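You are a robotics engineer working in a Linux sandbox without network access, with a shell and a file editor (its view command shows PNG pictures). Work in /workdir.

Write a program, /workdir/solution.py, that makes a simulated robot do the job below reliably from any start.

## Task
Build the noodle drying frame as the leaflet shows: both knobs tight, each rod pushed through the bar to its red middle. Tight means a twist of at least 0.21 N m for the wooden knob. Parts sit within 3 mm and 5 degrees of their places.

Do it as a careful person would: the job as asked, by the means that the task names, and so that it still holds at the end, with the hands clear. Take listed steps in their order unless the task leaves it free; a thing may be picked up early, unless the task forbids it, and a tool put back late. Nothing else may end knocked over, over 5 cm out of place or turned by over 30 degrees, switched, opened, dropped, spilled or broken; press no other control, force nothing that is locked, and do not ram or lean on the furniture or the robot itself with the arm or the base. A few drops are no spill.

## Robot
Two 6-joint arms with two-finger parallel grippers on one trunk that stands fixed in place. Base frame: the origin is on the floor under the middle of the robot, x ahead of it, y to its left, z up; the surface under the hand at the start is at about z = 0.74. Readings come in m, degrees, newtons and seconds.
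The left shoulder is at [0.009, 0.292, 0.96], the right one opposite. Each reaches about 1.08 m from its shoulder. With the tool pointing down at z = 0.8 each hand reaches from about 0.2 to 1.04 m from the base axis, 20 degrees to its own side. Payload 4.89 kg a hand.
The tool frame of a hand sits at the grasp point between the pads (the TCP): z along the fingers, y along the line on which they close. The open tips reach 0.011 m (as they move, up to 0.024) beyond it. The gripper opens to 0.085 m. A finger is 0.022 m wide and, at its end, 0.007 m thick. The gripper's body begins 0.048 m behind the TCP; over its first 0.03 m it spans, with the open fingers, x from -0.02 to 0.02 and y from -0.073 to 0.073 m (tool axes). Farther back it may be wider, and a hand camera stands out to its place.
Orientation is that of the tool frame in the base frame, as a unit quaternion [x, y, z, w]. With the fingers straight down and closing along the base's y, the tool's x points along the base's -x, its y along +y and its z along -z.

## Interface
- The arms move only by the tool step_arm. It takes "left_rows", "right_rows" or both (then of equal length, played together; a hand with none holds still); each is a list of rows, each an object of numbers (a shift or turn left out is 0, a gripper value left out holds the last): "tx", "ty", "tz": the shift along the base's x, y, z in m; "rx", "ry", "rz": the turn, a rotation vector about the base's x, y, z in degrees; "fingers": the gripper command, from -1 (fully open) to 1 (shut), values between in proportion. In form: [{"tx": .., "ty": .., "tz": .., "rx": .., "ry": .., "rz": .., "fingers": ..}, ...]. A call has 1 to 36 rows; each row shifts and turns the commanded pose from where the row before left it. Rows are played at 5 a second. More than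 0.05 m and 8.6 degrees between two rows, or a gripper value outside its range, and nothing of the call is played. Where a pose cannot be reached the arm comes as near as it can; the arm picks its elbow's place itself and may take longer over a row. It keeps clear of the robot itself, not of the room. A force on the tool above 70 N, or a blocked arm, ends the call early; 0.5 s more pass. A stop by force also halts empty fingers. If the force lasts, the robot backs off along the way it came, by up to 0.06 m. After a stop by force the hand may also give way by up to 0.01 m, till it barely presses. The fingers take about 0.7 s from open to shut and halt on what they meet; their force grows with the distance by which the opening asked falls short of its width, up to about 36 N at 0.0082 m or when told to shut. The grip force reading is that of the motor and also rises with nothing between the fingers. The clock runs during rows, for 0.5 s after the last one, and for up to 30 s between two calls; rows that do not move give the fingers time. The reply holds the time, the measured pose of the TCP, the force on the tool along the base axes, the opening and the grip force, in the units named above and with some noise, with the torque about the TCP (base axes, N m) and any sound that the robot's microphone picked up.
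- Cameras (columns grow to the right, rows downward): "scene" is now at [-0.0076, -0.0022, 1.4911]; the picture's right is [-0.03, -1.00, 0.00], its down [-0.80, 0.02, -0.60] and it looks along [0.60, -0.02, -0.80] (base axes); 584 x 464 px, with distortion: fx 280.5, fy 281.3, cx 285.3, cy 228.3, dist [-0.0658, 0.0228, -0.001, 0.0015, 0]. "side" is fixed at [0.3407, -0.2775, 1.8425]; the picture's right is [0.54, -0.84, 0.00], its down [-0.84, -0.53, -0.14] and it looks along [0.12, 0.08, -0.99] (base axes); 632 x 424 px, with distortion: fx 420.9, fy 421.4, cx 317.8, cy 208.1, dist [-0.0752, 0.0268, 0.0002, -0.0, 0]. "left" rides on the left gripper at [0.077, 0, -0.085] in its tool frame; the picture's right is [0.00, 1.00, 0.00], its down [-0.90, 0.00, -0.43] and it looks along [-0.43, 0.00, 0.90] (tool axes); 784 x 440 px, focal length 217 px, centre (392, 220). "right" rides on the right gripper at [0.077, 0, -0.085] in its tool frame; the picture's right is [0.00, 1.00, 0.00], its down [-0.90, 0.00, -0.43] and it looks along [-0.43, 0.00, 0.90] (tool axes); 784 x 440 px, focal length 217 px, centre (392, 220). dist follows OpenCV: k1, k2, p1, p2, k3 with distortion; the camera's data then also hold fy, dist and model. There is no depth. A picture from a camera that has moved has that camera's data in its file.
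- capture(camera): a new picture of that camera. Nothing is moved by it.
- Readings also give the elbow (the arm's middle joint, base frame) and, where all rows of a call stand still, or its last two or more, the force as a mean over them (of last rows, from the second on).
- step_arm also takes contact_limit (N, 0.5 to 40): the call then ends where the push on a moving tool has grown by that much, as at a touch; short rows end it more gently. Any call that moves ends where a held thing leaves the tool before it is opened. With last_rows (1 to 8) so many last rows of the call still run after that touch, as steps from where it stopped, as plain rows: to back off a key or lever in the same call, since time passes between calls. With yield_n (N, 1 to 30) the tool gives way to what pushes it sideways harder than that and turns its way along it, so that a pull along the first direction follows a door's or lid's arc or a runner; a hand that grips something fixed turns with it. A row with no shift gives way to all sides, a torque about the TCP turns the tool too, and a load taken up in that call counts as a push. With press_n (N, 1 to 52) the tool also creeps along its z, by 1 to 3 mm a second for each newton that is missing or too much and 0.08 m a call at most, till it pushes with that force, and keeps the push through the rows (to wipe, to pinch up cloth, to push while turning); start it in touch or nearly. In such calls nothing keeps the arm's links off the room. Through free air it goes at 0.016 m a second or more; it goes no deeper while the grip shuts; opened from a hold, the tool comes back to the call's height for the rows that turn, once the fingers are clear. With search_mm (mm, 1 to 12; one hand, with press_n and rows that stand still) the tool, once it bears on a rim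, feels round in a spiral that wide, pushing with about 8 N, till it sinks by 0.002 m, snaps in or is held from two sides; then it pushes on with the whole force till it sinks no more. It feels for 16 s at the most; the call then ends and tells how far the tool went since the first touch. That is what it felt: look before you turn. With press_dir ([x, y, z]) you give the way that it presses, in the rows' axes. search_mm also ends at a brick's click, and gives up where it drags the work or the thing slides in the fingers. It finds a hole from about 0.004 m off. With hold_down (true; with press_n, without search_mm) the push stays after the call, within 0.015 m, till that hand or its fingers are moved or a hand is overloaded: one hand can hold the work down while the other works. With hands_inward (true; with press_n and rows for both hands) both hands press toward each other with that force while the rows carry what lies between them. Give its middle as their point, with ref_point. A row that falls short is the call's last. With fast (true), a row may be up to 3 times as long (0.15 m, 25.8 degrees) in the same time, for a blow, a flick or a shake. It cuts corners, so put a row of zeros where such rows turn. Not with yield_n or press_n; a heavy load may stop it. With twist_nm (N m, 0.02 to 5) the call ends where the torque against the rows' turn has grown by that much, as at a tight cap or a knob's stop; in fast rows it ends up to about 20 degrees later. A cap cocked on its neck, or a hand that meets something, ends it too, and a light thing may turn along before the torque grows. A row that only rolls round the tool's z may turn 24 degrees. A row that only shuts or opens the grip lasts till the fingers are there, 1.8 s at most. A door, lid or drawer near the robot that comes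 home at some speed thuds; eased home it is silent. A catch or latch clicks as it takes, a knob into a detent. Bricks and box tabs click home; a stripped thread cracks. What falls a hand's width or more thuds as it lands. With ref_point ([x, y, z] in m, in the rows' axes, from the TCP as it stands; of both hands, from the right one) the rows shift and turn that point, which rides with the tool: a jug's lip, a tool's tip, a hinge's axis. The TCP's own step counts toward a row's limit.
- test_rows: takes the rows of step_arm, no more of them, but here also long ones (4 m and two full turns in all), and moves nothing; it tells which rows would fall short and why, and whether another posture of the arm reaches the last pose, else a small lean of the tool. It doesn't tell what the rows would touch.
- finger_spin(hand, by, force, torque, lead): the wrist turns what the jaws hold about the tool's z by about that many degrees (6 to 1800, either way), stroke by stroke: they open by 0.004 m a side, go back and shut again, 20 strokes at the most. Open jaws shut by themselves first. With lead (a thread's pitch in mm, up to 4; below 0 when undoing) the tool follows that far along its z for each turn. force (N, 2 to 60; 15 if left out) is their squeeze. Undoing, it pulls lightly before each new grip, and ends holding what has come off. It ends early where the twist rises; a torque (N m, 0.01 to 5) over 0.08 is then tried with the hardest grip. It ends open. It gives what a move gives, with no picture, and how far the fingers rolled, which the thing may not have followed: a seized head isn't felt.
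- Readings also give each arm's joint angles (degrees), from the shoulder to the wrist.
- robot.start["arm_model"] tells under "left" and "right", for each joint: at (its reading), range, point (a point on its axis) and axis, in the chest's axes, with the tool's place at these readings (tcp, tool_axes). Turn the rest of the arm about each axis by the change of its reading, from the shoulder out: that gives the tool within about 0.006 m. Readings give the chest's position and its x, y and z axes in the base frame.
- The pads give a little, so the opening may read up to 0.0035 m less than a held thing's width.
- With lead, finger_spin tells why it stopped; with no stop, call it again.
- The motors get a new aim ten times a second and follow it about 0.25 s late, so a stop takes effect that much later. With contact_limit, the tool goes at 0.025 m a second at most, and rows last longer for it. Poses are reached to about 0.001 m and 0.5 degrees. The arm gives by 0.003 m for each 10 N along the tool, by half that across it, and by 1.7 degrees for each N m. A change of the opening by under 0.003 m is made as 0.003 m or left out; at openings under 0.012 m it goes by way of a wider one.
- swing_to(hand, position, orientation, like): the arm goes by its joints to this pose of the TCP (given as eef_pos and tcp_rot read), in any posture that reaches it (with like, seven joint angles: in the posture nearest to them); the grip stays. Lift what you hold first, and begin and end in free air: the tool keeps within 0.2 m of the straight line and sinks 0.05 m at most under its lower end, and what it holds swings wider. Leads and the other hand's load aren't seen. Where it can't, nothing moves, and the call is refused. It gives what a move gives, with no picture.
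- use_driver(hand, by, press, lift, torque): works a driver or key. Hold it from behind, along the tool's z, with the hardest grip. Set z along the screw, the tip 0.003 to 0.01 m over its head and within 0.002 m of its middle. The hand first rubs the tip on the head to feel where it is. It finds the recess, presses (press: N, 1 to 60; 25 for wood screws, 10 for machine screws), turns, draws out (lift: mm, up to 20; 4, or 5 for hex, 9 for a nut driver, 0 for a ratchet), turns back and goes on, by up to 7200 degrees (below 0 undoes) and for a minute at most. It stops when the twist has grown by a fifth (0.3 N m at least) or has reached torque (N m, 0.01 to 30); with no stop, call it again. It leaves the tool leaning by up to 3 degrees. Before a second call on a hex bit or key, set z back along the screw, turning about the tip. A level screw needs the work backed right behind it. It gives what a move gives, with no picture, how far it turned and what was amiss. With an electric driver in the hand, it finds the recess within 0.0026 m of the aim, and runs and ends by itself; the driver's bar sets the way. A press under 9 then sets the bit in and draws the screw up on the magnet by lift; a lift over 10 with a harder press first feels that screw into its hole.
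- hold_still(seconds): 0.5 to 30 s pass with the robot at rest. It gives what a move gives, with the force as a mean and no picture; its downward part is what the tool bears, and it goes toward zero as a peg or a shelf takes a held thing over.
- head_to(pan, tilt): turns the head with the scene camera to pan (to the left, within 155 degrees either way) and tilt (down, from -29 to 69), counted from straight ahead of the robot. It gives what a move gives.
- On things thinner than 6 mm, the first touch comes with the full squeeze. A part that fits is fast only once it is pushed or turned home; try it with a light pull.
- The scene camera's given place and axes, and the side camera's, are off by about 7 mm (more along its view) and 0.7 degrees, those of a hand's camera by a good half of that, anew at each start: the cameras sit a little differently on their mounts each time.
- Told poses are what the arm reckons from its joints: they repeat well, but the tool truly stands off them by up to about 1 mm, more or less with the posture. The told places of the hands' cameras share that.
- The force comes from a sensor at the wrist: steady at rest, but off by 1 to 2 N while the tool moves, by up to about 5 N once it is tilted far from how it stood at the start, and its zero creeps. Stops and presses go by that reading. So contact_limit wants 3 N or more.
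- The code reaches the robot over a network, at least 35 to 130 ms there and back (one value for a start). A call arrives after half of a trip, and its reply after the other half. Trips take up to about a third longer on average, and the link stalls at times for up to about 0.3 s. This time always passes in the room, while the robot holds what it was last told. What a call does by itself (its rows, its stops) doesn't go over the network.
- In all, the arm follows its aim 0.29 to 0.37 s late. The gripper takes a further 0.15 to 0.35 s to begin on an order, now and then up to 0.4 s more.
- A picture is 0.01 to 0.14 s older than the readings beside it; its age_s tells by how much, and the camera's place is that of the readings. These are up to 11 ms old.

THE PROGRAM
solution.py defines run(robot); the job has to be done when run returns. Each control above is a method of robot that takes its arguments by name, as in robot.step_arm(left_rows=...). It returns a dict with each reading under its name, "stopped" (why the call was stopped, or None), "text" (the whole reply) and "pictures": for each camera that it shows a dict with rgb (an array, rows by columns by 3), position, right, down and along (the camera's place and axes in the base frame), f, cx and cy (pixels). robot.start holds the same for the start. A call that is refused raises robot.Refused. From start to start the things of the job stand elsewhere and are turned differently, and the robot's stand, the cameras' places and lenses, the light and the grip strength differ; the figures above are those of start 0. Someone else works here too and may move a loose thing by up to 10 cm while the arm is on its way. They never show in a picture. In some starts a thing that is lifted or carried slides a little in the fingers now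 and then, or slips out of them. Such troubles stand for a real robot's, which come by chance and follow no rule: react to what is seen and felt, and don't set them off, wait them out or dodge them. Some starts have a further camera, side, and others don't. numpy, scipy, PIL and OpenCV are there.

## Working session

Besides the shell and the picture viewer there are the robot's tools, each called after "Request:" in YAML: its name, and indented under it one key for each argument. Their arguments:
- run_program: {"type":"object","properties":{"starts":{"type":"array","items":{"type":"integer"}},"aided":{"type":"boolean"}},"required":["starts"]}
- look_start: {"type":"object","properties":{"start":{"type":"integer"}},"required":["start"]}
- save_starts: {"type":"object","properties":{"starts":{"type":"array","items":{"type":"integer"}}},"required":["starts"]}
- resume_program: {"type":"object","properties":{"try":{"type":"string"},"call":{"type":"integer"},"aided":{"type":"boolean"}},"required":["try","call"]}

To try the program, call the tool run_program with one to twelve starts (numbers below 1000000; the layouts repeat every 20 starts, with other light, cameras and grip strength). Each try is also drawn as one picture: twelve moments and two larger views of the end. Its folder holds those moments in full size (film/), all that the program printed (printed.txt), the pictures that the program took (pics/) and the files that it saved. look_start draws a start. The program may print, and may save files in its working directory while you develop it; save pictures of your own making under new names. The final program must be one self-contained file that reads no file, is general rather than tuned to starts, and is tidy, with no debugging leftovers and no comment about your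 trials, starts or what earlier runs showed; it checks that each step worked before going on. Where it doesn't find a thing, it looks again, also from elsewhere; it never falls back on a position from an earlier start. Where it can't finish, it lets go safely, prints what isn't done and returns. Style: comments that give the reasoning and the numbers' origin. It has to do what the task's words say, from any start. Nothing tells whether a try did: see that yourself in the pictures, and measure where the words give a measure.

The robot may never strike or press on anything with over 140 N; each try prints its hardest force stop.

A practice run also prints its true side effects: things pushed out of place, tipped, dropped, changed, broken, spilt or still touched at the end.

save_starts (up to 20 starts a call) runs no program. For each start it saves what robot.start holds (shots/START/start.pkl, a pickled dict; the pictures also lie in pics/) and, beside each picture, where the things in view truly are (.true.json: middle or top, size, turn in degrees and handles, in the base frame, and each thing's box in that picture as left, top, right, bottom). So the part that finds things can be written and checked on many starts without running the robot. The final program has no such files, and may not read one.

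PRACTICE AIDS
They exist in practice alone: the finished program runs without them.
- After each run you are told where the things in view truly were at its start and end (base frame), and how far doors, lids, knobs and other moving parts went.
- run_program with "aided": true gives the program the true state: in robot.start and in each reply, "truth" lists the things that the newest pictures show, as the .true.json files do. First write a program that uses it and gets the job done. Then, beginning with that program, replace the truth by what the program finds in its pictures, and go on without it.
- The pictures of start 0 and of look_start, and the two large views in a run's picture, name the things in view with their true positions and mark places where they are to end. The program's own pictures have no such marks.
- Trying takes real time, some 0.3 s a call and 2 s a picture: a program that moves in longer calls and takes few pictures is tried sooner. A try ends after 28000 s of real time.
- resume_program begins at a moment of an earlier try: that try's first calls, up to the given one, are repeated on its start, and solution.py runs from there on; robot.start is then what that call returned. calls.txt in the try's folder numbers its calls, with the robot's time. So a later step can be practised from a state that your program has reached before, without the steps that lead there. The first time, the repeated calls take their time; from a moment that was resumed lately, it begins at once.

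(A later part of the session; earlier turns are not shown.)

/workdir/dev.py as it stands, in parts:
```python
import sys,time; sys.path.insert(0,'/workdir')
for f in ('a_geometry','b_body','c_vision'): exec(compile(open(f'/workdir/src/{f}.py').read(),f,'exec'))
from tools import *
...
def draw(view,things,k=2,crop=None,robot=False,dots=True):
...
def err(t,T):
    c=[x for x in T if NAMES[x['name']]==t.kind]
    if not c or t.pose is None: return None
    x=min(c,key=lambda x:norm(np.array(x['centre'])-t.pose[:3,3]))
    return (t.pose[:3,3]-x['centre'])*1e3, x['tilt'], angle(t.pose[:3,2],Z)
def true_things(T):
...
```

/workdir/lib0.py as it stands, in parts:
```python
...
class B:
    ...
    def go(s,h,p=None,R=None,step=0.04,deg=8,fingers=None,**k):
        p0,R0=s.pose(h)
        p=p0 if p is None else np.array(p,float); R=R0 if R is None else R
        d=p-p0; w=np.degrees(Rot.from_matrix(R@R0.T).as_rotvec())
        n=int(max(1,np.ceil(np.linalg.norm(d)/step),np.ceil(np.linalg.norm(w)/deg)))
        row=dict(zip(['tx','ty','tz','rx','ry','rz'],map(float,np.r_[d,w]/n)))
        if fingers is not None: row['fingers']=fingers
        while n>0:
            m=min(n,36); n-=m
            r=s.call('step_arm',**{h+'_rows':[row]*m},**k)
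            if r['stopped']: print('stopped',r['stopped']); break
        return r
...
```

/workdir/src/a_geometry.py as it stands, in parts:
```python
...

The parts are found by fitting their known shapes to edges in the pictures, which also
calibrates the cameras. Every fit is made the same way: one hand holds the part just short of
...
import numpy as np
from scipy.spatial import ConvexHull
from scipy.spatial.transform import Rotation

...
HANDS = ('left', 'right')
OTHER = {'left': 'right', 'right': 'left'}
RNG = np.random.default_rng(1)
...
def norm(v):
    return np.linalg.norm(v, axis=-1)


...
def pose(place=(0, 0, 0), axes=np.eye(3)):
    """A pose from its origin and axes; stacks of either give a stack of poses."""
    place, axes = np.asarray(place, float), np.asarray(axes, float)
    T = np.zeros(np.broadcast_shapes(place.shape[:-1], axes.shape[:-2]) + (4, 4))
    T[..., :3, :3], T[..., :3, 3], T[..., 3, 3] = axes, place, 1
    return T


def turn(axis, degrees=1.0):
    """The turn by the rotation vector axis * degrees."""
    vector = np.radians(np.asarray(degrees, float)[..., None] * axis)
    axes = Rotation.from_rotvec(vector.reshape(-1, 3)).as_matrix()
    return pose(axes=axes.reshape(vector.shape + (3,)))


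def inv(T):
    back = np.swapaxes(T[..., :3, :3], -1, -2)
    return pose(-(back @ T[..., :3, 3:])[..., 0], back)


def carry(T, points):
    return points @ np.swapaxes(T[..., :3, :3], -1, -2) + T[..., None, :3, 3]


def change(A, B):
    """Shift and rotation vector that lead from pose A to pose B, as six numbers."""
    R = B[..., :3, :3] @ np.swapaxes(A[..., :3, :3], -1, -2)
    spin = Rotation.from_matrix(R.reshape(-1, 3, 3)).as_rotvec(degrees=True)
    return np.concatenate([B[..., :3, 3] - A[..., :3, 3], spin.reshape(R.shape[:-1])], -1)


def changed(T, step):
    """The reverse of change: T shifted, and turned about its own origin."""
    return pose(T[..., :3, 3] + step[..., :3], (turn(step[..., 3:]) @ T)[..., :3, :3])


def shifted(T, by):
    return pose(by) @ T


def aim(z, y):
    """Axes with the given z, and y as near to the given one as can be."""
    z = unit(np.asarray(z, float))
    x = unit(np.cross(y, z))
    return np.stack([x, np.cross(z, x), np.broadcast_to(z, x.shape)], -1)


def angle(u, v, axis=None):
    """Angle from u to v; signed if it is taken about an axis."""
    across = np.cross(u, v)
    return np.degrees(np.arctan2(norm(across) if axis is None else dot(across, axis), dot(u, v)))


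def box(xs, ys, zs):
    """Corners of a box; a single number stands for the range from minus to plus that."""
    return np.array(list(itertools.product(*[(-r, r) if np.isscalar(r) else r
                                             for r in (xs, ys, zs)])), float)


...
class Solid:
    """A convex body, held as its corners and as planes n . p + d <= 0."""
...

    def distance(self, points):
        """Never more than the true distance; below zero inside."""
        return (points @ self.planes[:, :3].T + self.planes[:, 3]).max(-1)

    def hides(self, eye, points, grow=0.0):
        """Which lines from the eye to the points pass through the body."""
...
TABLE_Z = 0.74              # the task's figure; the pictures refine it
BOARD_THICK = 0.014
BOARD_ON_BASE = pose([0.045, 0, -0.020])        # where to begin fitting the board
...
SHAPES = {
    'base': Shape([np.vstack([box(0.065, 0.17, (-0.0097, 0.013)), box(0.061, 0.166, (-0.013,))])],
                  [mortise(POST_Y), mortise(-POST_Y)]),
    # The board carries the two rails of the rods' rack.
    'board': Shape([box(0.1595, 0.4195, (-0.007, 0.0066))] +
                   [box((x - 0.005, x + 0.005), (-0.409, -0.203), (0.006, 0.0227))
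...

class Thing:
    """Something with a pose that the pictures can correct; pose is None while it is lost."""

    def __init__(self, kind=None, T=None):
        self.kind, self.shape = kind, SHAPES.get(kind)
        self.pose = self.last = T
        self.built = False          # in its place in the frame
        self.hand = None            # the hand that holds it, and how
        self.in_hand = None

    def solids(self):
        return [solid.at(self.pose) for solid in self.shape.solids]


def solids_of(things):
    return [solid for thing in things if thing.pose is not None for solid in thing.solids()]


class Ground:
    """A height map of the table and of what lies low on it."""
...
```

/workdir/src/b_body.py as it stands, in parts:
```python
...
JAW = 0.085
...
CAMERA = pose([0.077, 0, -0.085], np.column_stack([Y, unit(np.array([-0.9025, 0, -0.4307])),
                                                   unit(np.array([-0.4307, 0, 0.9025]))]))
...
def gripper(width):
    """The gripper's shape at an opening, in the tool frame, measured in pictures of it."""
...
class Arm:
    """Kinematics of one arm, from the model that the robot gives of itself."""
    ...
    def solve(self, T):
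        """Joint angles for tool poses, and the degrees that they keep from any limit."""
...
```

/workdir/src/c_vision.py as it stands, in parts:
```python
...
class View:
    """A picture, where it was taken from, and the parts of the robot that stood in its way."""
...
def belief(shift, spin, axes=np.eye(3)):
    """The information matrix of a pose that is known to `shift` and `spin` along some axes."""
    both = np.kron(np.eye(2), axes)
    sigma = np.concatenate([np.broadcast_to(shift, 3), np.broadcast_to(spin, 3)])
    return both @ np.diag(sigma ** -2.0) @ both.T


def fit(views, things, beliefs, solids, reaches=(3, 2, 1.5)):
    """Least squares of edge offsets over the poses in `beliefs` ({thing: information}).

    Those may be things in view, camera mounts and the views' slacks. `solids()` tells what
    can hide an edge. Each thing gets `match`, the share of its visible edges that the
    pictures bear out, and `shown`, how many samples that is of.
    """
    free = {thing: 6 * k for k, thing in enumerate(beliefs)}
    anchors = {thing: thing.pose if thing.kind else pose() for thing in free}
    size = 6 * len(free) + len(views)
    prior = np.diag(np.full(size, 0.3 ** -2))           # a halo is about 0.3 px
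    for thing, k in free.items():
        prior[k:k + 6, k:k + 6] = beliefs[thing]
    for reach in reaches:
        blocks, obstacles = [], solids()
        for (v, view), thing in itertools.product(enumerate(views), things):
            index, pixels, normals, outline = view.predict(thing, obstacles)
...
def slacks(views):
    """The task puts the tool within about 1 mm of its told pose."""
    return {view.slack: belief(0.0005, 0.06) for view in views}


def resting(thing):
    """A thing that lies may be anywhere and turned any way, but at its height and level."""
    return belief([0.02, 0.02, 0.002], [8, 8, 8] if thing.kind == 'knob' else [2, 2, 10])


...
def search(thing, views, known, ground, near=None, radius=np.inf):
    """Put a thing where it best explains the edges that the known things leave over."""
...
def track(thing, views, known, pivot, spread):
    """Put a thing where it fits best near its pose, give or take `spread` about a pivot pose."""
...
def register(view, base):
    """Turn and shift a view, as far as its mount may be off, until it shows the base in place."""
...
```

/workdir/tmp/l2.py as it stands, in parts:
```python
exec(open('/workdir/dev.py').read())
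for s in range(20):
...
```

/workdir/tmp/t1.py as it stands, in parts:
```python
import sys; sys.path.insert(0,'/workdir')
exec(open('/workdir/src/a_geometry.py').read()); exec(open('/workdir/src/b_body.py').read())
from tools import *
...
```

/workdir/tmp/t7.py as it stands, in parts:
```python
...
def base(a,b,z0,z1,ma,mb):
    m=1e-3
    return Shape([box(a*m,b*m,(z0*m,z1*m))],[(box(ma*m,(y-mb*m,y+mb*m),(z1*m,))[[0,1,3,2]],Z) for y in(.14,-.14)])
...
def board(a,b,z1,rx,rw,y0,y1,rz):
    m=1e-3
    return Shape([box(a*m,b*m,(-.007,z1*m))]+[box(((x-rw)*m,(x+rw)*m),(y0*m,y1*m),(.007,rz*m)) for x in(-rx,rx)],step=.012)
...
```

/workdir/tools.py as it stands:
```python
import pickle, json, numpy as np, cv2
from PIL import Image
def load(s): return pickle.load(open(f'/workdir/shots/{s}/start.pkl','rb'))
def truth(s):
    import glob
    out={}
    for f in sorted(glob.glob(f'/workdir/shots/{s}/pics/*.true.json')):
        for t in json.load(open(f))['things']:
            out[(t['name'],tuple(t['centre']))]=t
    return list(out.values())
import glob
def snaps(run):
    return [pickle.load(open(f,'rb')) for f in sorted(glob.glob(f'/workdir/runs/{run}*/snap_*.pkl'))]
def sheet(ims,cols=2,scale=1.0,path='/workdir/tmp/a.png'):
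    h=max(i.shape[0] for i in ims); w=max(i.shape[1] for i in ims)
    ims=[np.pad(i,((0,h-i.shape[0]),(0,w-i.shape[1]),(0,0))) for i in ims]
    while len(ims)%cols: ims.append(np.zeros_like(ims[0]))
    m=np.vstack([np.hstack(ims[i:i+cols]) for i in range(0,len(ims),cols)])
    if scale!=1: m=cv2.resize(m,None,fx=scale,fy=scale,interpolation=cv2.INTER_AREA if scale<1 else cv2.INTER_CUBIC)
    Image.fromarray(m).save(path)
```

```bash
cd /workdir && cut -c1-420 runs/007_start0/printed.txt | head -110
```

```text
read 12808
/workdir/runs/007_start0 ['.link', 'solution.py', 'printed.txt', 'pics'] 2
start          t=99.0 p=[0.5004, 0.3496, 1.1005] q=[-0.003, 1.0, 0.002, -0.001] F=[0.0, 0.2, 0.1] T=[-0.01, -0.04, -0.02] w=0.06 g=0.1 j=[-8.3, -8.7, 0.0, 104.2, 95.5, 90.2, -8.0] stop=None {'taken': '', 'arm_model': {'left': {'at': [21.44, 13.26, 0.0, 86.18, 99.51, 89.97, 21.41], 'range': [[-170.0, 170.0], [-95.0, 112.0], [0.0, 0.0], [2.0, 164.0], [-66.0, 273.0], [-170.0, 170.0], [-175.0, 175.0]], 'point': [[0.06, 0
start          t=99.0 p=[0.5501, -0.4798, 1.03] q=[0.001, 1.0, 0.0, 0.0] F=[-0.5, -0.1, -0.1] T=[0.03, -0.09, 0.0] w=0.0852 g=0.0 j=[-22.7, 0.0, 0.0, 106.8, 106.8, 90.0, -22.6] stop=None {'taken': '', 'arm_model': {'left': {'at': [21.44, 13.26, 0.0, 86.18, 99.51, 89.97, 21.41], 'range': [[-170.0, 170.0], [-95.0, 112.0], [0.0, 0.0], [2.0, 164.0], [-66.0, 273.0], [-170.0, 170.0], [-175.0, 175.0]], 'point': [[0.06, 0.42
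grip           t=112.8 p=[0.5046, 0.0904, 0.9] q=[0.0, 0.905, 0.0, 0.425] F=[0.9, 1.7, 0.6] T=[-0.1, 0.15, -0.17] w=0.032 g=35.2 j=[33.2, 24.6, 0.0, 133.0, 202.8, 114.9, 22.7] stop=None {}
      frame post [0.505, 0.09, 0.884] -90.0 0 {}
      frame post [0.505, -0.19, 0.884] -90.0 0 {}
press 12       t=113.9 p=[0.5045, 0.0902, 0.8999] q=[0.0, 0.904, 0.001, 0.427] F=[1.2, 1.2, 13.3] T=[0.01, 0.2, -0.18] w=0.032 g=35.6 j=[33.4, 24.9, 0.0, 133.0, 203.2, 115.2, 22.7] stop=None {}
press 12       t=115.0 p=[0.5045, 0.0901, 0.8998] q=[0.0, 0.904, 0.001, 0.427] F=[0.3, 1.5, 10.6] T=[0.03, 0.12, -0.12] w=0.032 g=35.5 j=[33.4, 24.9, 0.0, 133.0, 203.3, 115.2, 22.6] stop=None {}
      frame post [0.505, 0.09, 0.884] -90.0 0 {}
      frame post [0.505, -0.19, 0.884] -90.0 0 {}
pull           t=116.3 p=[0.5046, 0.0901, 0.8999] q=[0.0, 0.904, 0.001, 0.427] F=[1.4, 1.9, 5.9] T=[-0.1, 0.01, -0.18] w=0.032 g=35.9 j=[33.4, 24.9, 0.0, 132.9, 203.1, 115.2, 22.7] stop=None {}
pull           t=117.6 p=[0.5048, 0.0901, 0.8999] q=[0.0, 0.905, 0.001, 0.426] F=[1.6, 1.6, 3.6] T=[-0.1, 0.06, -0.17] w=0.032 g=35.7 j=[33.3, 24.8, 0.0, 132.9, 202.9, 115.2, 22.7] stop=None {}
pull           t=118.9 p=[0.5047, 0.0901, 0.902] q=[0.001, 0.906, 0.001, 0.424] F=[0.9, 2.0, -0.4] T=[-0.17, 0.11, -0.24] w=0.032 g=36.0 j=[33.3, 24.3, 0.0, 132.9, 202.2, 115.0, 22.7] stop=None {}
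pull           t=120.2 p=[0.5046, 0.0903, 0.9034] q=[0.001, 0.906, 0.001, 0.423] F=[0.7, 2.0, -0.6] T=[-0.18, 0.12, -0.23] w=0.032 g=35.6 j=[33.3, 24.0, 0.0, 132.9, 201.8, 115.0, 22.7] stop=None {}
      frame post [0.505, 0.09, 0.888] -90.0 0 {}
      frame post [0.505, -0.19, 0.884] -90.0 0 {}
press 25       t=122.2 p=[0.5045, 0.0903, 0.8998] q=[-0.001, 0.903, 0.001, 0.43] F=[0.9, 2.6, 21.9] T=[-0.04, 0.06, -0.18] w=0.032 g=35.7 j=[33.5, 25.2, 0.0, 133.0, 203.9, 115.5, 22.7] stop=None {}
press 25       t=123.2 p=[0.5044, 0.0903, 0.8997] q=[-0.001, 0.902, 0.001, 0.431] F=[0.8, 2.8, 24.4] T=[-0.06, 0.04, -0.21] w=0.032 g=36.0 j=[33.5, 25.3, 0.0, 133.0, 204.2, 115.6, 22.7] stop=None {}
      frame post [0.505, 0.09, 0.884] -90.0 0 {}
      frame post [0.505, -0.19, 0.884] -90.0 0 {}
pull           t=124.6 p=[0.5045, 0.0903, 0.8997] q=[-0.002, 0.902, 0.001, 0.431] F=[0.9, 2.2, 19.6] T=[-0.09, -0.01, -0.3] w=0.032 g=35.6 j=[33.5, 25.4, 0.0, 133.0, 204.2, 115.7, 22.8] stop=None {}
pull           t=125.9 p=[0.5047, 0.0903, 0.8997] q=[-0.002, 0.903, 0.001, 0.43] F=[1.4, 2.5, 14.5] T=[0.04, -0.04, -0.19] w=0.032 g=36.1 j=[33.5, 25.3, 0.0, 132.9, 203.9, 115.6, 22.9] stop=None {}
pull           t=127.2 p=[0.505, 0.0903, 0.8998] q=[-0.002, 0.903, 0.001, 0.429] F=[1.5, 2.2, 10.6] T=[-0.15, 0.01, -0.23] w=0.032 g=35.7 j=[33.4, 25.1, 0.0, 132.9, 203.6, 115.5, 22.9] stop=None {}
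pull           t=128.4 p=[0.5055, 0.0901, 0.8999] q=[-0.002, 0.904, 0.001, 0.427] F=[2.0, 2.2, 5.7] T=[-0.17, 0.04, -0.23] w=0.032 g=35.7 j=[33.4, 25.0, 0.0, 132.9, 203.2, 115.3, 22.9] stop=None {}
pull           t=129.7 p=[0.5046, 0.0901, 0.8998] q=[-0.001, 0.905, 0.001, 0.426] F=[2.7, 2.0, 1.1] T=[-0.18, -0.03, -0.26] w=0.032 g=35.9 j=[33.4, 24.9, 0.0, 132.9, 203.2, 115.3, 22.8] stop=None {}
pull           t=131.0 p=[0.5047, 0.0904, 0.9018] q=[-0.002, 0.906, 0.001, 0.424] F=[1.0, 1.5, -0.5] T=[-0.14, 0.16, -0.18] w=0.032 g=36.4 j=[33.3, 24.3, 0.0, 132.8, 202.2, 115.1, 22.9] stop=None {}
pull           t=132.3 p=[0.505, 0.0904, 0.9035] q=[-0.001, 0.906, 0.001, 0.423] F=[1.3, 1.8, -0.2] T=[-0.17, 0.2, -0.22] w=0.032 g=35.1 j=[33.3, 24.0, 0.0, 132.8, 201.8, 115.1, 22.9] stop=None {}
      frame post [0.505, 0.09, 0.887] -90.0 0 {}
      frame post [0.505, -0.19, 0.884] -90.0 0 {}
press 38       t=134.3 p=[0.5045, 0.0899, 0.8994] q=[0.001, 0.901, -0.002, 0.433] F=[0.5, 3.7, 26.9] T=[0.03, 0.04, -0.22] w=0.032 g=35.9 j=[33.4, 25.5, 0.0, 133.1, 204.9, 115.2, 22.4] stop=None {}
press 38       t=135.4 p=[0.5047, 0.09, 0.8953] q=[-0.001, 0.9, -0.002, 0.435] F=[1.0, 3.7, 27.5] T=[-0.06, -0.1, -0.18] w=0.032 g=35.9 j=[33.4, 26.4, 0.0, 133.2, 206.1, 115.4, 22.5] stop=None {}
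      frame post [0.505, 0.09, 0.884] -90.0 0 {}
      frame post [0.505, -0.19, 0.884] -90.0 0 {}
pull           t=136.7 p=[0.505, 0.09, 0.8953] q=[-0.001, 0.901, -0.001, 0.434] F=[1.5, 3.1, 23.4] T=[0.02, -0.08, -0.2] w=0.032 g=35.8 j=[33.4, 26.3, 0.0, 133.1, 205.6, 115.4, 22.6] stop=None {}
pull           t=138.0 p=[0.5053, 0.0898, 0.8956] q=[-0.001, 0.902, -0.001, 0.432] F=[0.9, 2.5, 19.8] T=[-0.02, -0.01, -0.27] w=0.032 g=35.6 j=[33.4, 26.2, 0.0, 133.0, 205.3, 115.4, 22.7] stop=None {}
pull           t=139.3 p=[0.505, 0.0898, 0.8956] q=[-0.001, 0.902, -0.001, 0.432] F=[2.7, 2.1, 14.3] T=[0.02, -0.07, -0.17] w=0.032 g=35.8 j=[33.4, 26.1, 0.0, 133.1, 205.3, 115.4, 22.6] stop=None {}
pull           t=140.6 p=[0.5056, 0.0898, 0.8957] q=[0.0, 0.903, -0.002, 0.43] F=[2.2, 2.4, 9.6] T=[-0.03, -0.05, -0.18] w=0.032 g=36.0 j=[33.3, 25.9, 0.0, 133.0, 204.7, 115.1, 22.7] stop=None {}
pull           t=141.8 p=[0.5054, 0.0898, 0.8957] q=[-0.001, 0.903, -0.001, 0.429] F=[2.8, 1.9, 4.9] T=[-0.1, -0.04, -0.2] w=0.032 g=36.0 j=[33.3, 25.8, 0.0, 133.0, 204.6, 115.1, 22.7] stop=None {}
pull           t=143.1 p=[0.505, 0.0898, 0.8957] q=[-0.001, 0.904, -0.001, 0.427] F=[3.0, 1.6, 1.2] T=[-0.14, -0.03, -0.16] w=0.032 g=36.0 j=[33.3, 25.6, 0.0, 133.0, 204.1, 115.0, 22.8] stop=None {}
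pull           t=144.4 p=[0.5053, 0.09, 0.8974] q=[0.0, 0.906, -0.002, 0.424] F=[1.3, 1.8, -0.5] T=[-0.16, 0.15, -0.19] w=0.032 g=35.1 j=[33.2, 25.0, 0.0, 133.0, 203.2, 114.7, 22.8] stop=None {}
pull           t=145.7 p=[0.5052, 0.0901, 0.8993] q=[0.0, 0.906, -0.002, 0.423] F=[1.2, 1.9, -0.7] T=[-0.17, 0.17, -0.22] w=0.032 g=35.5 j=[33.2, 24.7, 0.0, 132.9, 202.7, 114.7, 22.8] stop=None {}
pull           t=147.0 p=[0.5047, 0.0899, 0.9015] q=[0.0, 0.906, -0.002, 0.424] F=[1.4, 1.6, -0.6] T=[-0.18, 0.09, -0.2] w=0.032 g=35.6 j=[33.2, 24.3, 0.0, 132.9, 202.5, 114.8, 22.8] stop=None {}
pull           t=148.3 p=[0.5049, 0.09, 0.9034] q=[-0.001, 0.906, -0.001, 0.423] F=[0.9, 1.8, -0.6] T=[-0.16, 0.14, -0.23] w=0.032 g=35.5 j=[33.2, 24.0, 0.0, 132.9, 202.0, 114.7, 22.8] stop=None {}
      frame post [0.505, 0.09, 0.892] -90.0 0 {}
      frame post [0.505, -0.19, 0.884] -90.0 0 {}
0 0.3 0.15 {'stopped': None, 'every row is in reach': ''} every row is in reach
0 0.25 0.15  every row is in reach
0 0.2 0.15  every row is in reach
0 0.15 0.15  right hand would fall short: row 1 (row 1: the arm would meet the other arm; short by 0.005 m and 0.0 degrees; no clear posture reaches the last pose from here; it does with the tool turned by [0.0, 15.0, 0.0] degrees about the base axes)
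0 0.3 0.05  every row is in reach
0 0.25 0.05  every row is in reach
0 0.2 0.05  every row is in reach
0 0.15 0.05  every row is in reach
0 0.3 -0.05  every row is in reach
0 0.25 -0.05  every row is in reach
0 0.2 -0.05  every row is in reach
0 0.15 -0.05  every row is in reach
0 0.3 -0.15  every row is in reach
0 0.25 -0.15  every row is in reach
0 0.2 -0.15  every row is in reach
0 0.15 -0.15  every row is in reach
30 0.3 0.15 {'stopped': None, 'every row is in reach': ''} every row is in reach
30 0.25 0.15  every row is in reach
30 0.2 0.15  every row is in reach
30 0.15 0.15  right hand would fall short: row 1 (row 1: the arm would meet the other arm; short by 0.018 m and 1.0 degrees; no clear posture reaches the last pose from here; it does with the tool turned by [18.0, 21.0, 11.0] degrees about the base axes)
30 0.3 0.05  every row is in reach
30 0.25 0.05  every row is in reach
30 0.2 0.05  every row is in reach
30 0.15 0.05  every row is in reach
30 0.3 -0.05  every row is in reach
30 0.25 -0.05  every row is in reach
30 0.2 -0.05  every row is in reach
30 0.15 -0.05  every row is in reach
30 0.3 -0.15  every row is in reach
30 0.25 -0.15  every row is in reach
30 0.2 -0.15  every row is in reach
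30 0.15 -0.15  every row is in reach
50 0.3 0.15 {'stopped': None, 'every row is in reach': ''} every row is in reach
50 0.25 0.15  every row is in reach
50 0.2 0.15  right hand would fall short: row 1 (row 1: the arm would meet the other arm; short by 0.004 m and 0.0 degrees; no clear posture reaches the last pose from here; it does with the tool turned by [0.0, 15.0, 0.0] degrees about the base axes)
50 0.15 0.15  right hand would fall short: row 1 (row 1: the arm would meet the robot's body; short by 0.052 m and 4.0 degrees; no clear posture reaches the last pose from here)
50 0.3 0.05  every row is in reach
50 0.25 0.05  every row is in reach
50 0.2 0.05  every row is in reach
50 0.15 0.05  right hand would fall short: row 1 (row 1: the arm would meet the robot's body; short by 0.054 m and 4.0 degrees; no clear posture reaches the last pose from here; it does with the tool turned by [-7.0, 11.0, -8.0] degrees about the base axes)
50 0.3 -0.05  every row is in reach
50 0.25 -0.05  every row is in reach
50 0.2 -0.05  every row is in reach
50 0.15 -0.05  right hand would fall short: row 1 (row 1: the arm would meet the robot's body; short by 0.011 m and 1.0 degrees; no clear posture reaches the last pose from here; it does with the tool turned by [0.0, 15.0, 0.0] degrees about the base axes)
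50 0.3 -0.15  every row is in reach
50 0.25 -0.15  every row is in reach
50 0.2 -0.15  every row is in reach
50 0.15 -0.15  every row is in reach
a              t=159.9 p=[0.2993, -0.0492, 0.9995] q=[-0.003, 0.906, -0.001, 0.423] F=[-0.1, 0.2, -0.1] T=[-0.01, -0.05, -0.01] w=0.0852 g=0.1 j=[60.8, -1.4, 0.0, 137.1, 165.9, 132.1, 48.7] stop=None {}
short          t=161.4 p=[0.1688, -0.0509, 1.0003] q=[0.0, 0.906, -0.001, 0.423] F=[-0.1, 0.2, -0.3] T=[-0.01, -0.06, -0.02] w=0.0852 g=0.0 j=[80.9, -7.1, 0.0, 135.6, 139.0, 139.2, 76.1] stop=None {'right hand out of reach, approached as far as the arm can': "row 4 (row 4: the arm would meet the robot's body; short by 0.012 m and 0.0 degrees)"}
t: 161.4
left_eef_pos: [0.4207, 0.399, 1.1001]
left_tcp_rot: [0.001, 1.0, 0.001, 0.0]
left_contact_force: [0.1, 0.3, 0.0]
left_wrist_torque: [-0.03, 0.02, -0.03]
left_gripper_width: 0.06
left_grip_force: 0.0
left_joint angles: [-18.4, -21.5, 0.0, 113.5, 92.0, 90.1, -18.5]
left_elbow: [-0.0859, 0.3641, 1.3551]
right_eef_pos: [0.1688, -0.0509, 1.0003]
right_tcp_rot: [0.0, 0.906, -0.001, 0.423]
right_contact_force: [-0.1, 0.2, -0.3]
right_wrist_torque: [-0.01, -0.06, -0.02]
right_gripper_width: 0.0852
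```

```bash
cd /workdir && python3 - <<'E'
import re
p='src/a_geometry.py'; s=open(p).read()
s=s.replace("from scipy.spatial import ConvexHull\n","from scipy.sparse.csgraph import dijkstra\nfrom scipy.spatial import ConvexHull\n")
old=s[s.index("class Thing:"):s.index("    def solids(self):\n        return [solid.at")]
new='''class Thing:
    """Something with a pose that the pictures can correct; pose is None while it is lost."""

    def __init__(self, kind=None, T=None):
        self.kind, self.shape = kind, SHAPES.get(kind)
        self.pose = self.last = T
        self.anchor = None if kind else T       # where it should be, if anything tells that
        self.site = None                        # its place in the frame, once it is there
        self.hand = None                        # the hand that holds it,
        self.gripped = self.in_hand = None      # its pose in that hand at first, and now
        self.match = self.shown = self.mark = 0

'''
s=s.replace(old,new); open(p,'w').write(s)
p='src/c_vision.py'; s=open(p).read()
s=s.replace("anchors = {thing: thing.pose if thing.kind else pose() for thing in free}","anchors = {thing: thing.pose if thing.anchor is None else thing.anchor for thing in free}")
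open(p,'w').write(s)
E
cat > src/d_motion.py <<'E'

# ----------------------------------------------------------------------------------- motion

MARGIN = 0.02       # kept in transit: the arm cuts corners, and a load may slide in the fingers
FAR = 0.03          # wider gaps than this are all alike
TOUCH = 5           # newtons that count as a touch; the sensor is off by 1 to 2 N while moving
# Degrees of each joint that move the hand by about 15 mm: the step for checking a path.
JOINT_STEP = np.array([1.2, 1.2, 1.6, 3, 3, 5])


class Trouble(Exception):
    """A step has not worked; the job takes stock and has another go."""


def gaps(points, solids, radius=0.0):
    """For each set in a stack of points (or balls), its least distance from the solids."""
    least = np.full(len(points), FAR)
    low, high = points.min(1) - FAR - np.max(radius), points.max(1) + FAR + np.max(radius)
    for solid in solids:
        rows = np.all((low < solid.high) & (high > solid.low), -1)
        if rows.any():
            least[rows] = np.minimum(least[rows], (solid.distance(points[rows]) - radius).min(1))
    return least


def paced(poses, speed=1.0):
    """The rows along a run of poses, speeding up and slowing down over three rows.

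    At full speed a row is 0.04 m or 7.5 degrees, a little under what step_arm allows.
    """
    steps = change(poses[:-1], poses[1:])
    sizes = np.maximum(norm(steps[:, :3]) / 0.04, norm(steps[:, 3:]) / 7.5) / speed
    way = np.concatenate([[0], np.cumsum(sizes + 1e-9)])
    k = np.arange(int(way[-1]) + 3)
    share = np.cumsum(np.minimum(np.minimum(k, k[::-1]) + 1, 3))
    at = np.interp(share / share[-1] * way[-1], way, np.arange(len(poses)))
    index = np.minimum(at.astype(int), len(steps) - 1)
    return changed(poses[index], steps[index] * (at - index)[:, None])


class Rig:
    """The robot in its room: readings, pictures, and moves that keep clear of what is known."""

    def __init__(self, robot):
        self.robot, self.state = robot, dict(robot.start)
        self.arms = {hand: Arm(robot.start, hand) for hand in HANDS}
        self.mounts = {camera: Thing(T=pose()) for camera in (*HANDS, 'scene')}
        self.things, self.room = [], []

    def tcp(self, hand):
        return pose(self.state[hand + '_eef_pos'],
                    Rotation.from_quat(self.state[hand + '_tcp_rot']).as_matrix())

    def width(self, hand):
        return min(self.state[hand + '_gripper_width'], JAW)

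    def load(self, hand):
        return next((thing for thing in self.things if thing.hand == hand), None)

    def call(self, control, **arguments):
        """Work a control, keep the readings, and notice if a hand has lost its load."""
        reply = getattr(self.robot, control)(**arguments)
        self.state.update(reply)
        for hand in HANDS:
            thing = self.load(hand)
            if thing:
                thing.pose = self.tcp(hand) @ thing.in_hand
                # The thinnest part, a rod, reads 9.6 mm between the pads.
                if 'left the tool' in (reply['stopped'] or '') or self.width(hand) < 0.005:
                    thing.last, thing.pose, thing.hand, thing.anchor = thing.pose, None, None, None
                    raise Trouble(f'the {thing.kind} has slipped out of the fingers')
        return reply

    def force(self, hand):
        """Force and torque on the tool at rest, where the sensor is steady."""
        self.call('hold_still', seconds=0.6)
        return np.concatenate([self.state[hand + key] for key in ('_contact_force',
                                                                  '_wrist_torque')])

    def picture(self, camera):
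        picture = self.call('capture', camera=camera)['pictures'][camera]
        return View(picture, camera, self.mounts[camera],
                    [s for hand in HANDS for s in self.body(hand)])

    def body(self, hand):
        return self.arms[hand].solids(self.tcp(hand), self.width(hand))

    def jaws(self, hand, width):
        self.call('step_arm', **{hand + '_rows': [{'fingers': 1 - 2 * min(width, JAW) / JAW}]})

    def play(self, hand, poses, **options):
        """Move through the poses, a row each; tells whether a touch has ended the move.

        Rows count from the measured pose, so that errors do not add up. A last row of zeros
        lets the arm come to rest before the next picture.
        """
        for k in range(0, len(poses), 35):
            run = np.concatenate([self.tcp(hand)[None], poses[k:k + 35]])
            rows = [dict(zip(('tx', 'ty', 'tz', 'rx', 'ry', 'rz'), step.tolist()))
                    for step in change(run[:-1], run[1:])]
            reply = self.call('step_arm', **{hand + '_rows': rows + [{}]}, **options)
            if reply['stopped'] and options:
                return True
            if reply['stopped'] or 'out of reach' in reply['text']:
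                raise Trouble(f'the {hand} arm did not get there: {reply["stopped"] or "no reach"}')
        return False

    def glide(self, hand, goal, speed=0.5):
        self.play(hand, paced(np.array([self.tcp(hand), goal]), speed))

    def feel(self, hand, goal, limit=TOUCH):
        """Go straight on until there or until a touch; short rows make the stop gentle."""
        start = self.tcp(hand)
        way = change(start, goal)
        count = 1 + int(max(norm(way[:3]) / 0.004, norm(way[3:]) / 2))
        return self.play(hand, changed(start, way * np.linspace(0, 1, count + 1)[1:, None]),
                         contact_limit=limit)

    def obstacles(self, hand, ignore=()):
        """What a hand has to keep clear of; `ignore` may name things and the other hand."""
        things = [t for t in self.things if t.hand != hand and t not in ignore]
        other = [] if OTHER[hand] in ignore else self.arms[OTHER[hand]].guard(
            self.tcp(OTHER[hand]), self.width(OTHER[hand]))
        return self.room + solids_of(things) + other

    def clearance(self, hand, poses, solids, width=None):
        """The least gap at each tool pose, below zero if the arm cannot take it.

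        With no width given it is for the hand as it is, with its load.
        """
        arm, thing = self.arms[hand], self.load(hand)
        points = gripper(self.width(hand) if width is None else width).points
        if thing and width is None:
            points = np.vstack([points, carry(thing.in_hand, thing.shape.points[::3])])
        q, spare = arm.solve(poses)
        points, balls = carry(poses, points), arm.balls(q)
        # The links are modelled more roughly than the gripper, so they get a centimetre more.
        free = norm(arm.ball_place - arm.points[0]) > 0.25
        inner = arm.ball_link < 4
        folded = norm(points[:, ::12, None] - balls[:, None, inner]) - arm.ball_radius[inner]
        least = np.min([gaps(points, solids), folded.min((1, 2)),
                        gaps(balls[:, free], solids, arm.ball_radius[free] + 0.01)], 0)
        return np.where(spare > 2, least, -1)

    def route(self, hand, goal):
        """Runs of poses that lead to the goal, each straight in the joints' angles.

        It is the shortest way through a handful of poses above and behind both ends. Links of
        that net are only checked once a shortest way would use them.
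        """
        arm, solids = self.arms[hand], self.obstacles(hand)
        ends = np.array([self.tcp(hand), goal])
        at_ends = self.clearance(hand, ends, solids)

        def clear(poses):
            # An end may lie in a tight spot; the full margin is only due some way from it.
            away = change(ends[:, None], poses)
            away = norm(away[..., :3]) + 0.002 * norm(away[..., 3:])
            due = at_ends[:, None] - 0.0015 + 0.4 * np.maximum(away - 0.04, 0)
            return self.clearance(hand, poses, solids) > np.minimum(due.min(0), MARGIN).clip(-0.1)

        nodes = np.array([shifted(T, up * Z - back * T[:3, 2] - near * X) for T in ends
                          for up, back, near in ((0.06, 0, 0), (0.14, 0, 0), (0.28, 0, 0),
                                                 (0, 0.07, 0), (0.1, 0.1, 0), (0.1, 0, 0.12))])
        for more in (0, 40, 120) if at_ends[1] > 0 else ():
            q = arm.solve(ends)[0]
            extra = arm.tcp(q[0] + RNG.uniform(0, 1, (more, 1)) * (q[1] - q[0])
                            + RNG.normal(0, 12, (more, 6)))
            net = np.concatenate([nodes, shifted(extra, RNG.uniform(0, 0.25, (more, 1)) * Z)])
            net = np.concatenate([ends, net[clear(net)]])
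            q = arm.solve(net)[0]
            sizes = np.abs((q[:, None] - q) / JOINT_STEP)
            cost, runs = norm(sizes) + 6, {}
            for _ in range(150):
                before = dijkstra(cost, indices=1, return_predecessors=True)[1]
                if before[0] < 0:
                    break
                path = [0]
                while path[-1] != 1:
                    path.append(before[path[-1]])
                for a, b in zip(path, path[1:]):
                    if (a, b) not in runs:
                        run = arm.tcp(np.linspace(q[a], q[b], 2 + int(sizes[a, b].max())))
                        run[[0, -1]] = net[[a, b]]
                        if not (clear(run[::5]).all() and clear(run).all()):
                            cost[a, b] = cost[b, a] = np.inf
                            break
                        runs[a, b] = run
                else:
                    return [runs[link] for link in zip(path, path[1:])]
        raise Trouble(f'no clear way for the {hand} arm')

    def travel(self, hand, goal):
        way = change(self.tcp(hand), goal)
        if norm(way[:3]) > 0.002 or norm(way[3:]) > 1:
            self.play(hand, np.concatenate([paced(run) for run in self.route(hand, goal)]))

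    def watch(self, hand, target, wishes):
        """Point a hand's camera at a target from about one of the wished offsets.

        Tells whether there was such a place with a free line of sight.
        """
        if not self.load(hand) and self.width(hand) < 0.07:
            self.jaws(hand, JAW)        # out of the picture's middle
        wishes, count = np.atleast_2d(wishes), 1500
        stray = RNG.normal(size=(count, 3)) * np.linspace(0, 0.12, count)[:, None]
        eyes = target + wishes[RNG.integers(0, len(wishes), count)] + stray
        # Upside down, the camera has the gripper above it and can get close to the table.
        roll = RNG.uniform(-180, 180, count) * RNG.uniform(0, 1, count)
        tools = pose(eyes, aim(target - eyes, Z)) @ turn(Z, roll) @ inv(CAMERA)
        arm, solids = self.arms[hand], self.obstacles(hand)
        q, spare = arm.solve(tools)
        cost = (norm(stray) / 0.02 + np.abs(roll) / 60
                + norm(q - arm.solve(self.tcp(hand))[0]) / 150)
        usable = (spare > 8) & (norm(eyes - target) > 0.12)
        for solid in solids:
            if solid.distance(target) > 0.012:
                usable &= ~solid.hides(target, eyes, 0.005)
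        order = np.flatnonzero(usable)[np.argsort(cost[usable])]
        for batch in np.split(order, range(30, len(order), 30))[:20] if len(order) else ():
            for tool in tools[batch[self.clearance(hand, tools[batch], solids) > MARGIN]][:2]:
                try:
                    runs = self.route(hand, tool)
                except Trouble:
                    continue
                self.play(hand, np.concatenate([paced(run) for run in runs]))
                return True
        return False
E
cat >> src/b_body.py <<'E'

    def guard(self, T, width):
        """The arm as the other one has to see it: the robot keeps a gap between the two."""
        return [solid.grown(0.01) for solid in self.solids(T, width)]
E
python3 - <<'E'
p='/workdir/src/a_geometry.py'; s=open(p).read()
s=s.replace('''    def distance(self, points):
        """Never more''','''    def grown(self, by):
        return Solid(box(*np.column_stack([self.low - by, self.high + by])),
                     self.planes - [0, 0, 0, by])

    def distance(self, points):
        """Never more''')
open(p,'w').write(s)
E
```

```text
(no output)
```

```bash
cd /workdir && cat > src/e_scene.py <<'E'

# -------------------------------------------------------------------------------- the table

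SIDE = {'left': np.array([1, 1, 1]), 'right': np.array([1, -1, 1])}
# Where the left camera looks, from the base's middle, and from where; the right one mirrors it.
# The headings differ so that an error of the mount cannot pass for a shift of the things.
SURVEY = [([0.03, 0.17, 0], [-0.19, 0.05, 0.27]), ([0.08, 0.12, 0], [0.03, -0.16, 0.29]),
          ([0.06, 0.20, 0], [0.0, 0.20, 0.28])]
OUTSKIRTS = [([0.28, 0.25, 0], [-0.10, 0.05, 0.33]), ([0.05, 0.50, 0], [-0.10, -0.08, 0.30]),
             ([-0.12, 0.20, 0], [0.0, 0.10, 0.32]), ([0.15, 0.0, 0], [0.10, 0.20, 0.30]),
             ([0.0, 0.0, 0], [-0.22, 0.03, 0.14])]
GOOD = 0.7          # share of its edges that a thing must show; chance fits reach about 0.5


class Bench(Rig):
    """What the robot knows of the table: it finds the parts and keeps track of them."""

    def __init__(self, robot):
        super().__init__(robot)
        self.base, self.board, self.leaflet = map(Thing, ('base', 'board', 'leaflet'))
        self.parts = [Thing(kind) for kind in ['bar'] + 2 * ['post'] + 6 * ['rod'] + 2 * ['knob']]
        self.things = [self.base, self.board, self.leaflet] + self.parts
        self.table_z = TABLE_Z

    def known(self, *but):
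        return [thing for thing in self.things if thing.pose is not None and thing not in but]

    def lying(self):
        return [part for part in self.parts if not part.site and not part.hand]

    def ground(self, *but):
        return Ground(self.table_z, [t for t in self.known(*but) if not t.hand])

    def spot(self, offset):
        """A point at an offset from the base's middle, along the robot's axes."""
        return self.base.pose[:3, 3] + offset

    def park(self, hand):
        """Beside the board, above all that stands on the table and out of the other's way."""
        place = self.spot(np.array([-0.08, 0.47, 0.33]) * SIDE[hand])
        self.travel(hand, pose(place, aim(-Z, Y)))

    def overview(self):
        """Find the base and the leaflet before any arm moves, with whichever camera shows them."""
        pan, tilt = self.state['head pan, tilt']
        for camera, glance in [('scene', 0), ('left', 0), ('right', 0), ('scene', 20),
                               ('scene', -20)]:
            if glance:
                self.call('head_to', pan=pan + glance, tilt=tilt)
            view = self.picture(camera)
            if self.base.pose is None and self.seek(
                    self.base, [view], Ground(TABLE_Z + BOARD_THICK, [])):
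                if self.base.pose[0, 0] < 0:
                    self.base.pose = self.base.pose @ turn(Z, 180)
                self.board.pose = self.base.pose @ BOARD_ON_BASE
            if self.base.pose is not None and self.seek(self.leaflet, [view], Ground(TABLE_Z, [])):
                return
        if self.base.pose is None:
            raise Trouble('the base is nowhere to be seen')

    def furnish(self):
        """Boxes for the room, as the pictures show it round the board."""
        x, y, _ = self.base.pose[:3, 3]
        boxes = [((0.1, 2), 2, (0, self.table_z)),                  # table
                 ((-0.5, 0.165), 0.7, (0, 0.8)),                    # the robot's own stand
                 ((-0.2, -0.02), 0.05, (0.8, 1.7))]                 # its neck
        for side in (1, -1):
            boxes += [((0.1, 2), (y + side * 0.78, side * 2), (0, 2)),          # walls
                      ((x + 0.3, 2), (y + side * 0.55, side * 2), (0, 1.4))]    # plant pots
        if self.leaflet.pose is None:
            boxes.append(((x + 0.22, 2), 2, (0, 1.02)))             # wherever it may stand
        self.room = [Solid(box(*ranges)) for ranges in boxes]

    def survey(self):
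        """Calibrate both hand cameras on the base and the board, then find the parts."""
        self.overview()
        self.furnish()
        views = []
        for hand in HANDS[::-1]:
            for target, offset in SURVEY:
                if self.watch(hand, self.spot(target * SIDE[hand]), offset * SIDE[hand]):
                    views.append(self.picture(hand))
            self.park(hand)
        self.calibrate(views)

    def calibrate(self, views):
        views = [view for view in views if register(view, self.base) > 0.5]
        if {view.camera for view in views} != set(HANDS):
            raise Trouble('the hand cameras do not show the base')
        # The task's errors of the mounts; the base and the board lie level.
        level = belief([0.02, 0.02, 0.005], [0.3, 0.3, 3])
        beliefs = {self.mounts[hand]: belief(0.004, 0.4) for hand in HANDS}
        beliefs.update({self.base: level, **slacks(views)})
        fit(views, [self.base], beliefs, self.base.solids)
        self.board.pose = self.base.pose @ BOARD_ON_BASE
        beliefs[self.board] = level
        fit(views, [self.base, self.board], beliefs, lambda: solids_of(self.known()), (5, 3, 2))
        self.table_z = self.board.pose[2, 3] - BOARD_THICK / 2
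        self.furnish()
        if self.leaflet.pose is not None:
            track(self.leaflet, views[::2], self.known(self.leaflet), self.leaflet.pose,
                  np.array([0.015, 0.015, 0.002, 0, 0, 3]))
        for part in self.parts:
            self.seek(part, views, self.ground())
        beliefs.update({part: resting(part) for part in self.parts if part.pose is not None})
        fit(views, self.known(self.leaflet), beliefs, lambda: solids_of(self.known()), (2, 1.5))

    def seek(self, thing, views, ground, radius=np.inf):
        """Search the views for a lost thing; it stays lost unless they bear it out well."""
        others = self.known(thing)
        search(thing, views, others, ground, thing.last, radius)
        if thing.match < GOOD or thing.shown < len(thing.shape.points) / 20 or gaps(
                carry(thing.pose, thing.shape.points)[None], solids_of(others))[0] < -0.004:
            thing.pose = None
        return thing.pose is not None
E
cat > build.py <<'E'
import sys,glob
s=''.join(open(f).read() for f in sorted(glob.glob('/workdir/src/*.py')))
for extra in sys.argv[1:]: s+='\n\n'+open(extra).read()
open('/workdir/solution.py','w').write(s); print(len(s.splitlines()),'lines')
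E
python3 - <<'E'
p='/workdir/dev.py'; s=open(p).read()
s=s.replace("for f in ('a_geometry','b_body','c_vision'): exec(compile(open(f'/workdir/src/{f}.py').read(),f,'exec'))","import glob\nfor f in sorted(glob.glob('/workdir/src/*.py')): exec(compile(open(f).read(),f,'exec'))")
s+='''
class Still:
    def __init__(s,start): s.start=start
    def capture(s,camera): return dict(s.start,pictures={camera:s.start['pictures'][camera]})
    def head_to(s,**k): return s.start
'''
open(p,'w').write(s)
E
cat > tmp/t9.py <<'E'
exec(open('/workdir/dev.py').read())
for s in range(20):
    st=load(s); T=truth(s); b=Bench(Still(st)); t0=time.time(); b.overview()
    e=err(b.leaflet,T) if any('leaflet' in t['name'] for t in T) else None
    print(s,err(b.base,T)[0].round(0),'%.2f'%b.base.match,'leaflet %.2f %d %d'%(b.leaflet.match,b.leaflet.shown,b.leaflet.mark),e and e[0].round(0),None if b.leaflet.pose is None else (angle(X,b.leaflet.pose[:3,0],Z).round(0),[t['yaw']+90 for t in T if 'leaflet' in t['name']]),'%.1fs'%(time.time()-t0))
E
python3 tmp/t9.py
```

```text
0 [-5. 14. -1.] 0.98 leaflet 1.00 95 61 [-13.  15.  -2.] (np.float64(12.0), [13.0]) 1.1s
1 [-8.  4. -1.] 0.98 leaflet 0.98 83 79 [-8.  7. -2.] (np.float64(5.0), [6.0]) 3.1s
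2 [-1. -9.  2.] 0.97 leaflet 0.95 82 44 [ 10. -22.   0.] (np.float64(2.0), [2.0]) 0.9s
3 [-10.  -2.  -1.] 0.83 leaflet 0.98 73 53 [-4. -4. -1.] (np.float64(8.0), [8.0]) 1.5s
4 [-4. -7. -1.] 0.99 leaflet 0.36 59 -15 None None 3.1s
5 [-6. -2. -1.] 0.98 leaflet 1.00 72 62 [-6.  1. -1.] (np.float64(7.0), [7.0]) 1.0s
6 [-3.  5. -2.] 0.98 leaflet 0.99 104 67 None (np.float64(16.0), []) 1.0s
7 [ 4. -2. -3.] 0.98 leaflet 0.24 12 35 None None 3.2s
8 [ 1.  3. -2.] 0.96 leaflet 0.00 0 10 None None 3.4s
9 [-1.  3. -2.] 0.96 leaflet 0.81 70 48 [-5. -0. -0.] (np.float64(10.0), [11.0]) 1.6s
10 [-17.   4.   0.] 1.00 leaflet 0.27 79 35 None None 3.1s
11 [-7.  2.  3.] 0.99 leaflet 0.50 106 31 None None 3.1s
12 [ 1. -4. -3.] 0.97 leaflet 0.95 94 53 [ 4. -2.  0.] (np.float64(19.0), [19.0]) 1.7s
13 [-7. -7.  1.] 0.97 leaflet 0.99 80 59 [ -3. -13.  -0.] (np.float64(1.0), [1.0]) 1.0s
14 [10. -7.  2.] 0.97 leaflet 0.72 49 33 [-23.  -2.  -1.] (np.float64(1.0), [0.0]) 1.0s
15 [ 4.  6. -1.] 0.94 leaflet 0.76 72 29 [ -23. -110.   -1.] (np.float64(-16.0), [-17.0]) 1.5s
16 [4. 3. 2.] 1.00 leaflet 0.10 73 29 None None 3.0s
17 [-10.  -9.   2.] 0.97 leaflet 0.05 19 27 None None 3.0s
18 [-7. -9.  1.] 0.97 leaflet 1.00 67 53 [ 6.  0. -1.] (np.float64(-4.0), [-3.0]) 1.5s
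19 [3. 3. 1.] 0.94 leaflet 0.14 75 28 None None 3.1s
```

```bash
cd /workdir && cat > tmp/t10.py <<'E'
exec(open('/workdir/dev.py').read())
ims=[]
for s in (4,7,8,10,11,15,16,17,19):
    st=load(s); T=truth(s); b=Bench(Still(st)); v=b.picture('scene'); th=[t for t in true_things(T) if t.kind=='leaflet']
    im=draw(v,th,2,(th[0].pose[:3,3],480,400),robot=True); ims.append(im)
sheet(ims,3)
E
python3 tmp/t10.py
```

```text
(no output)
```

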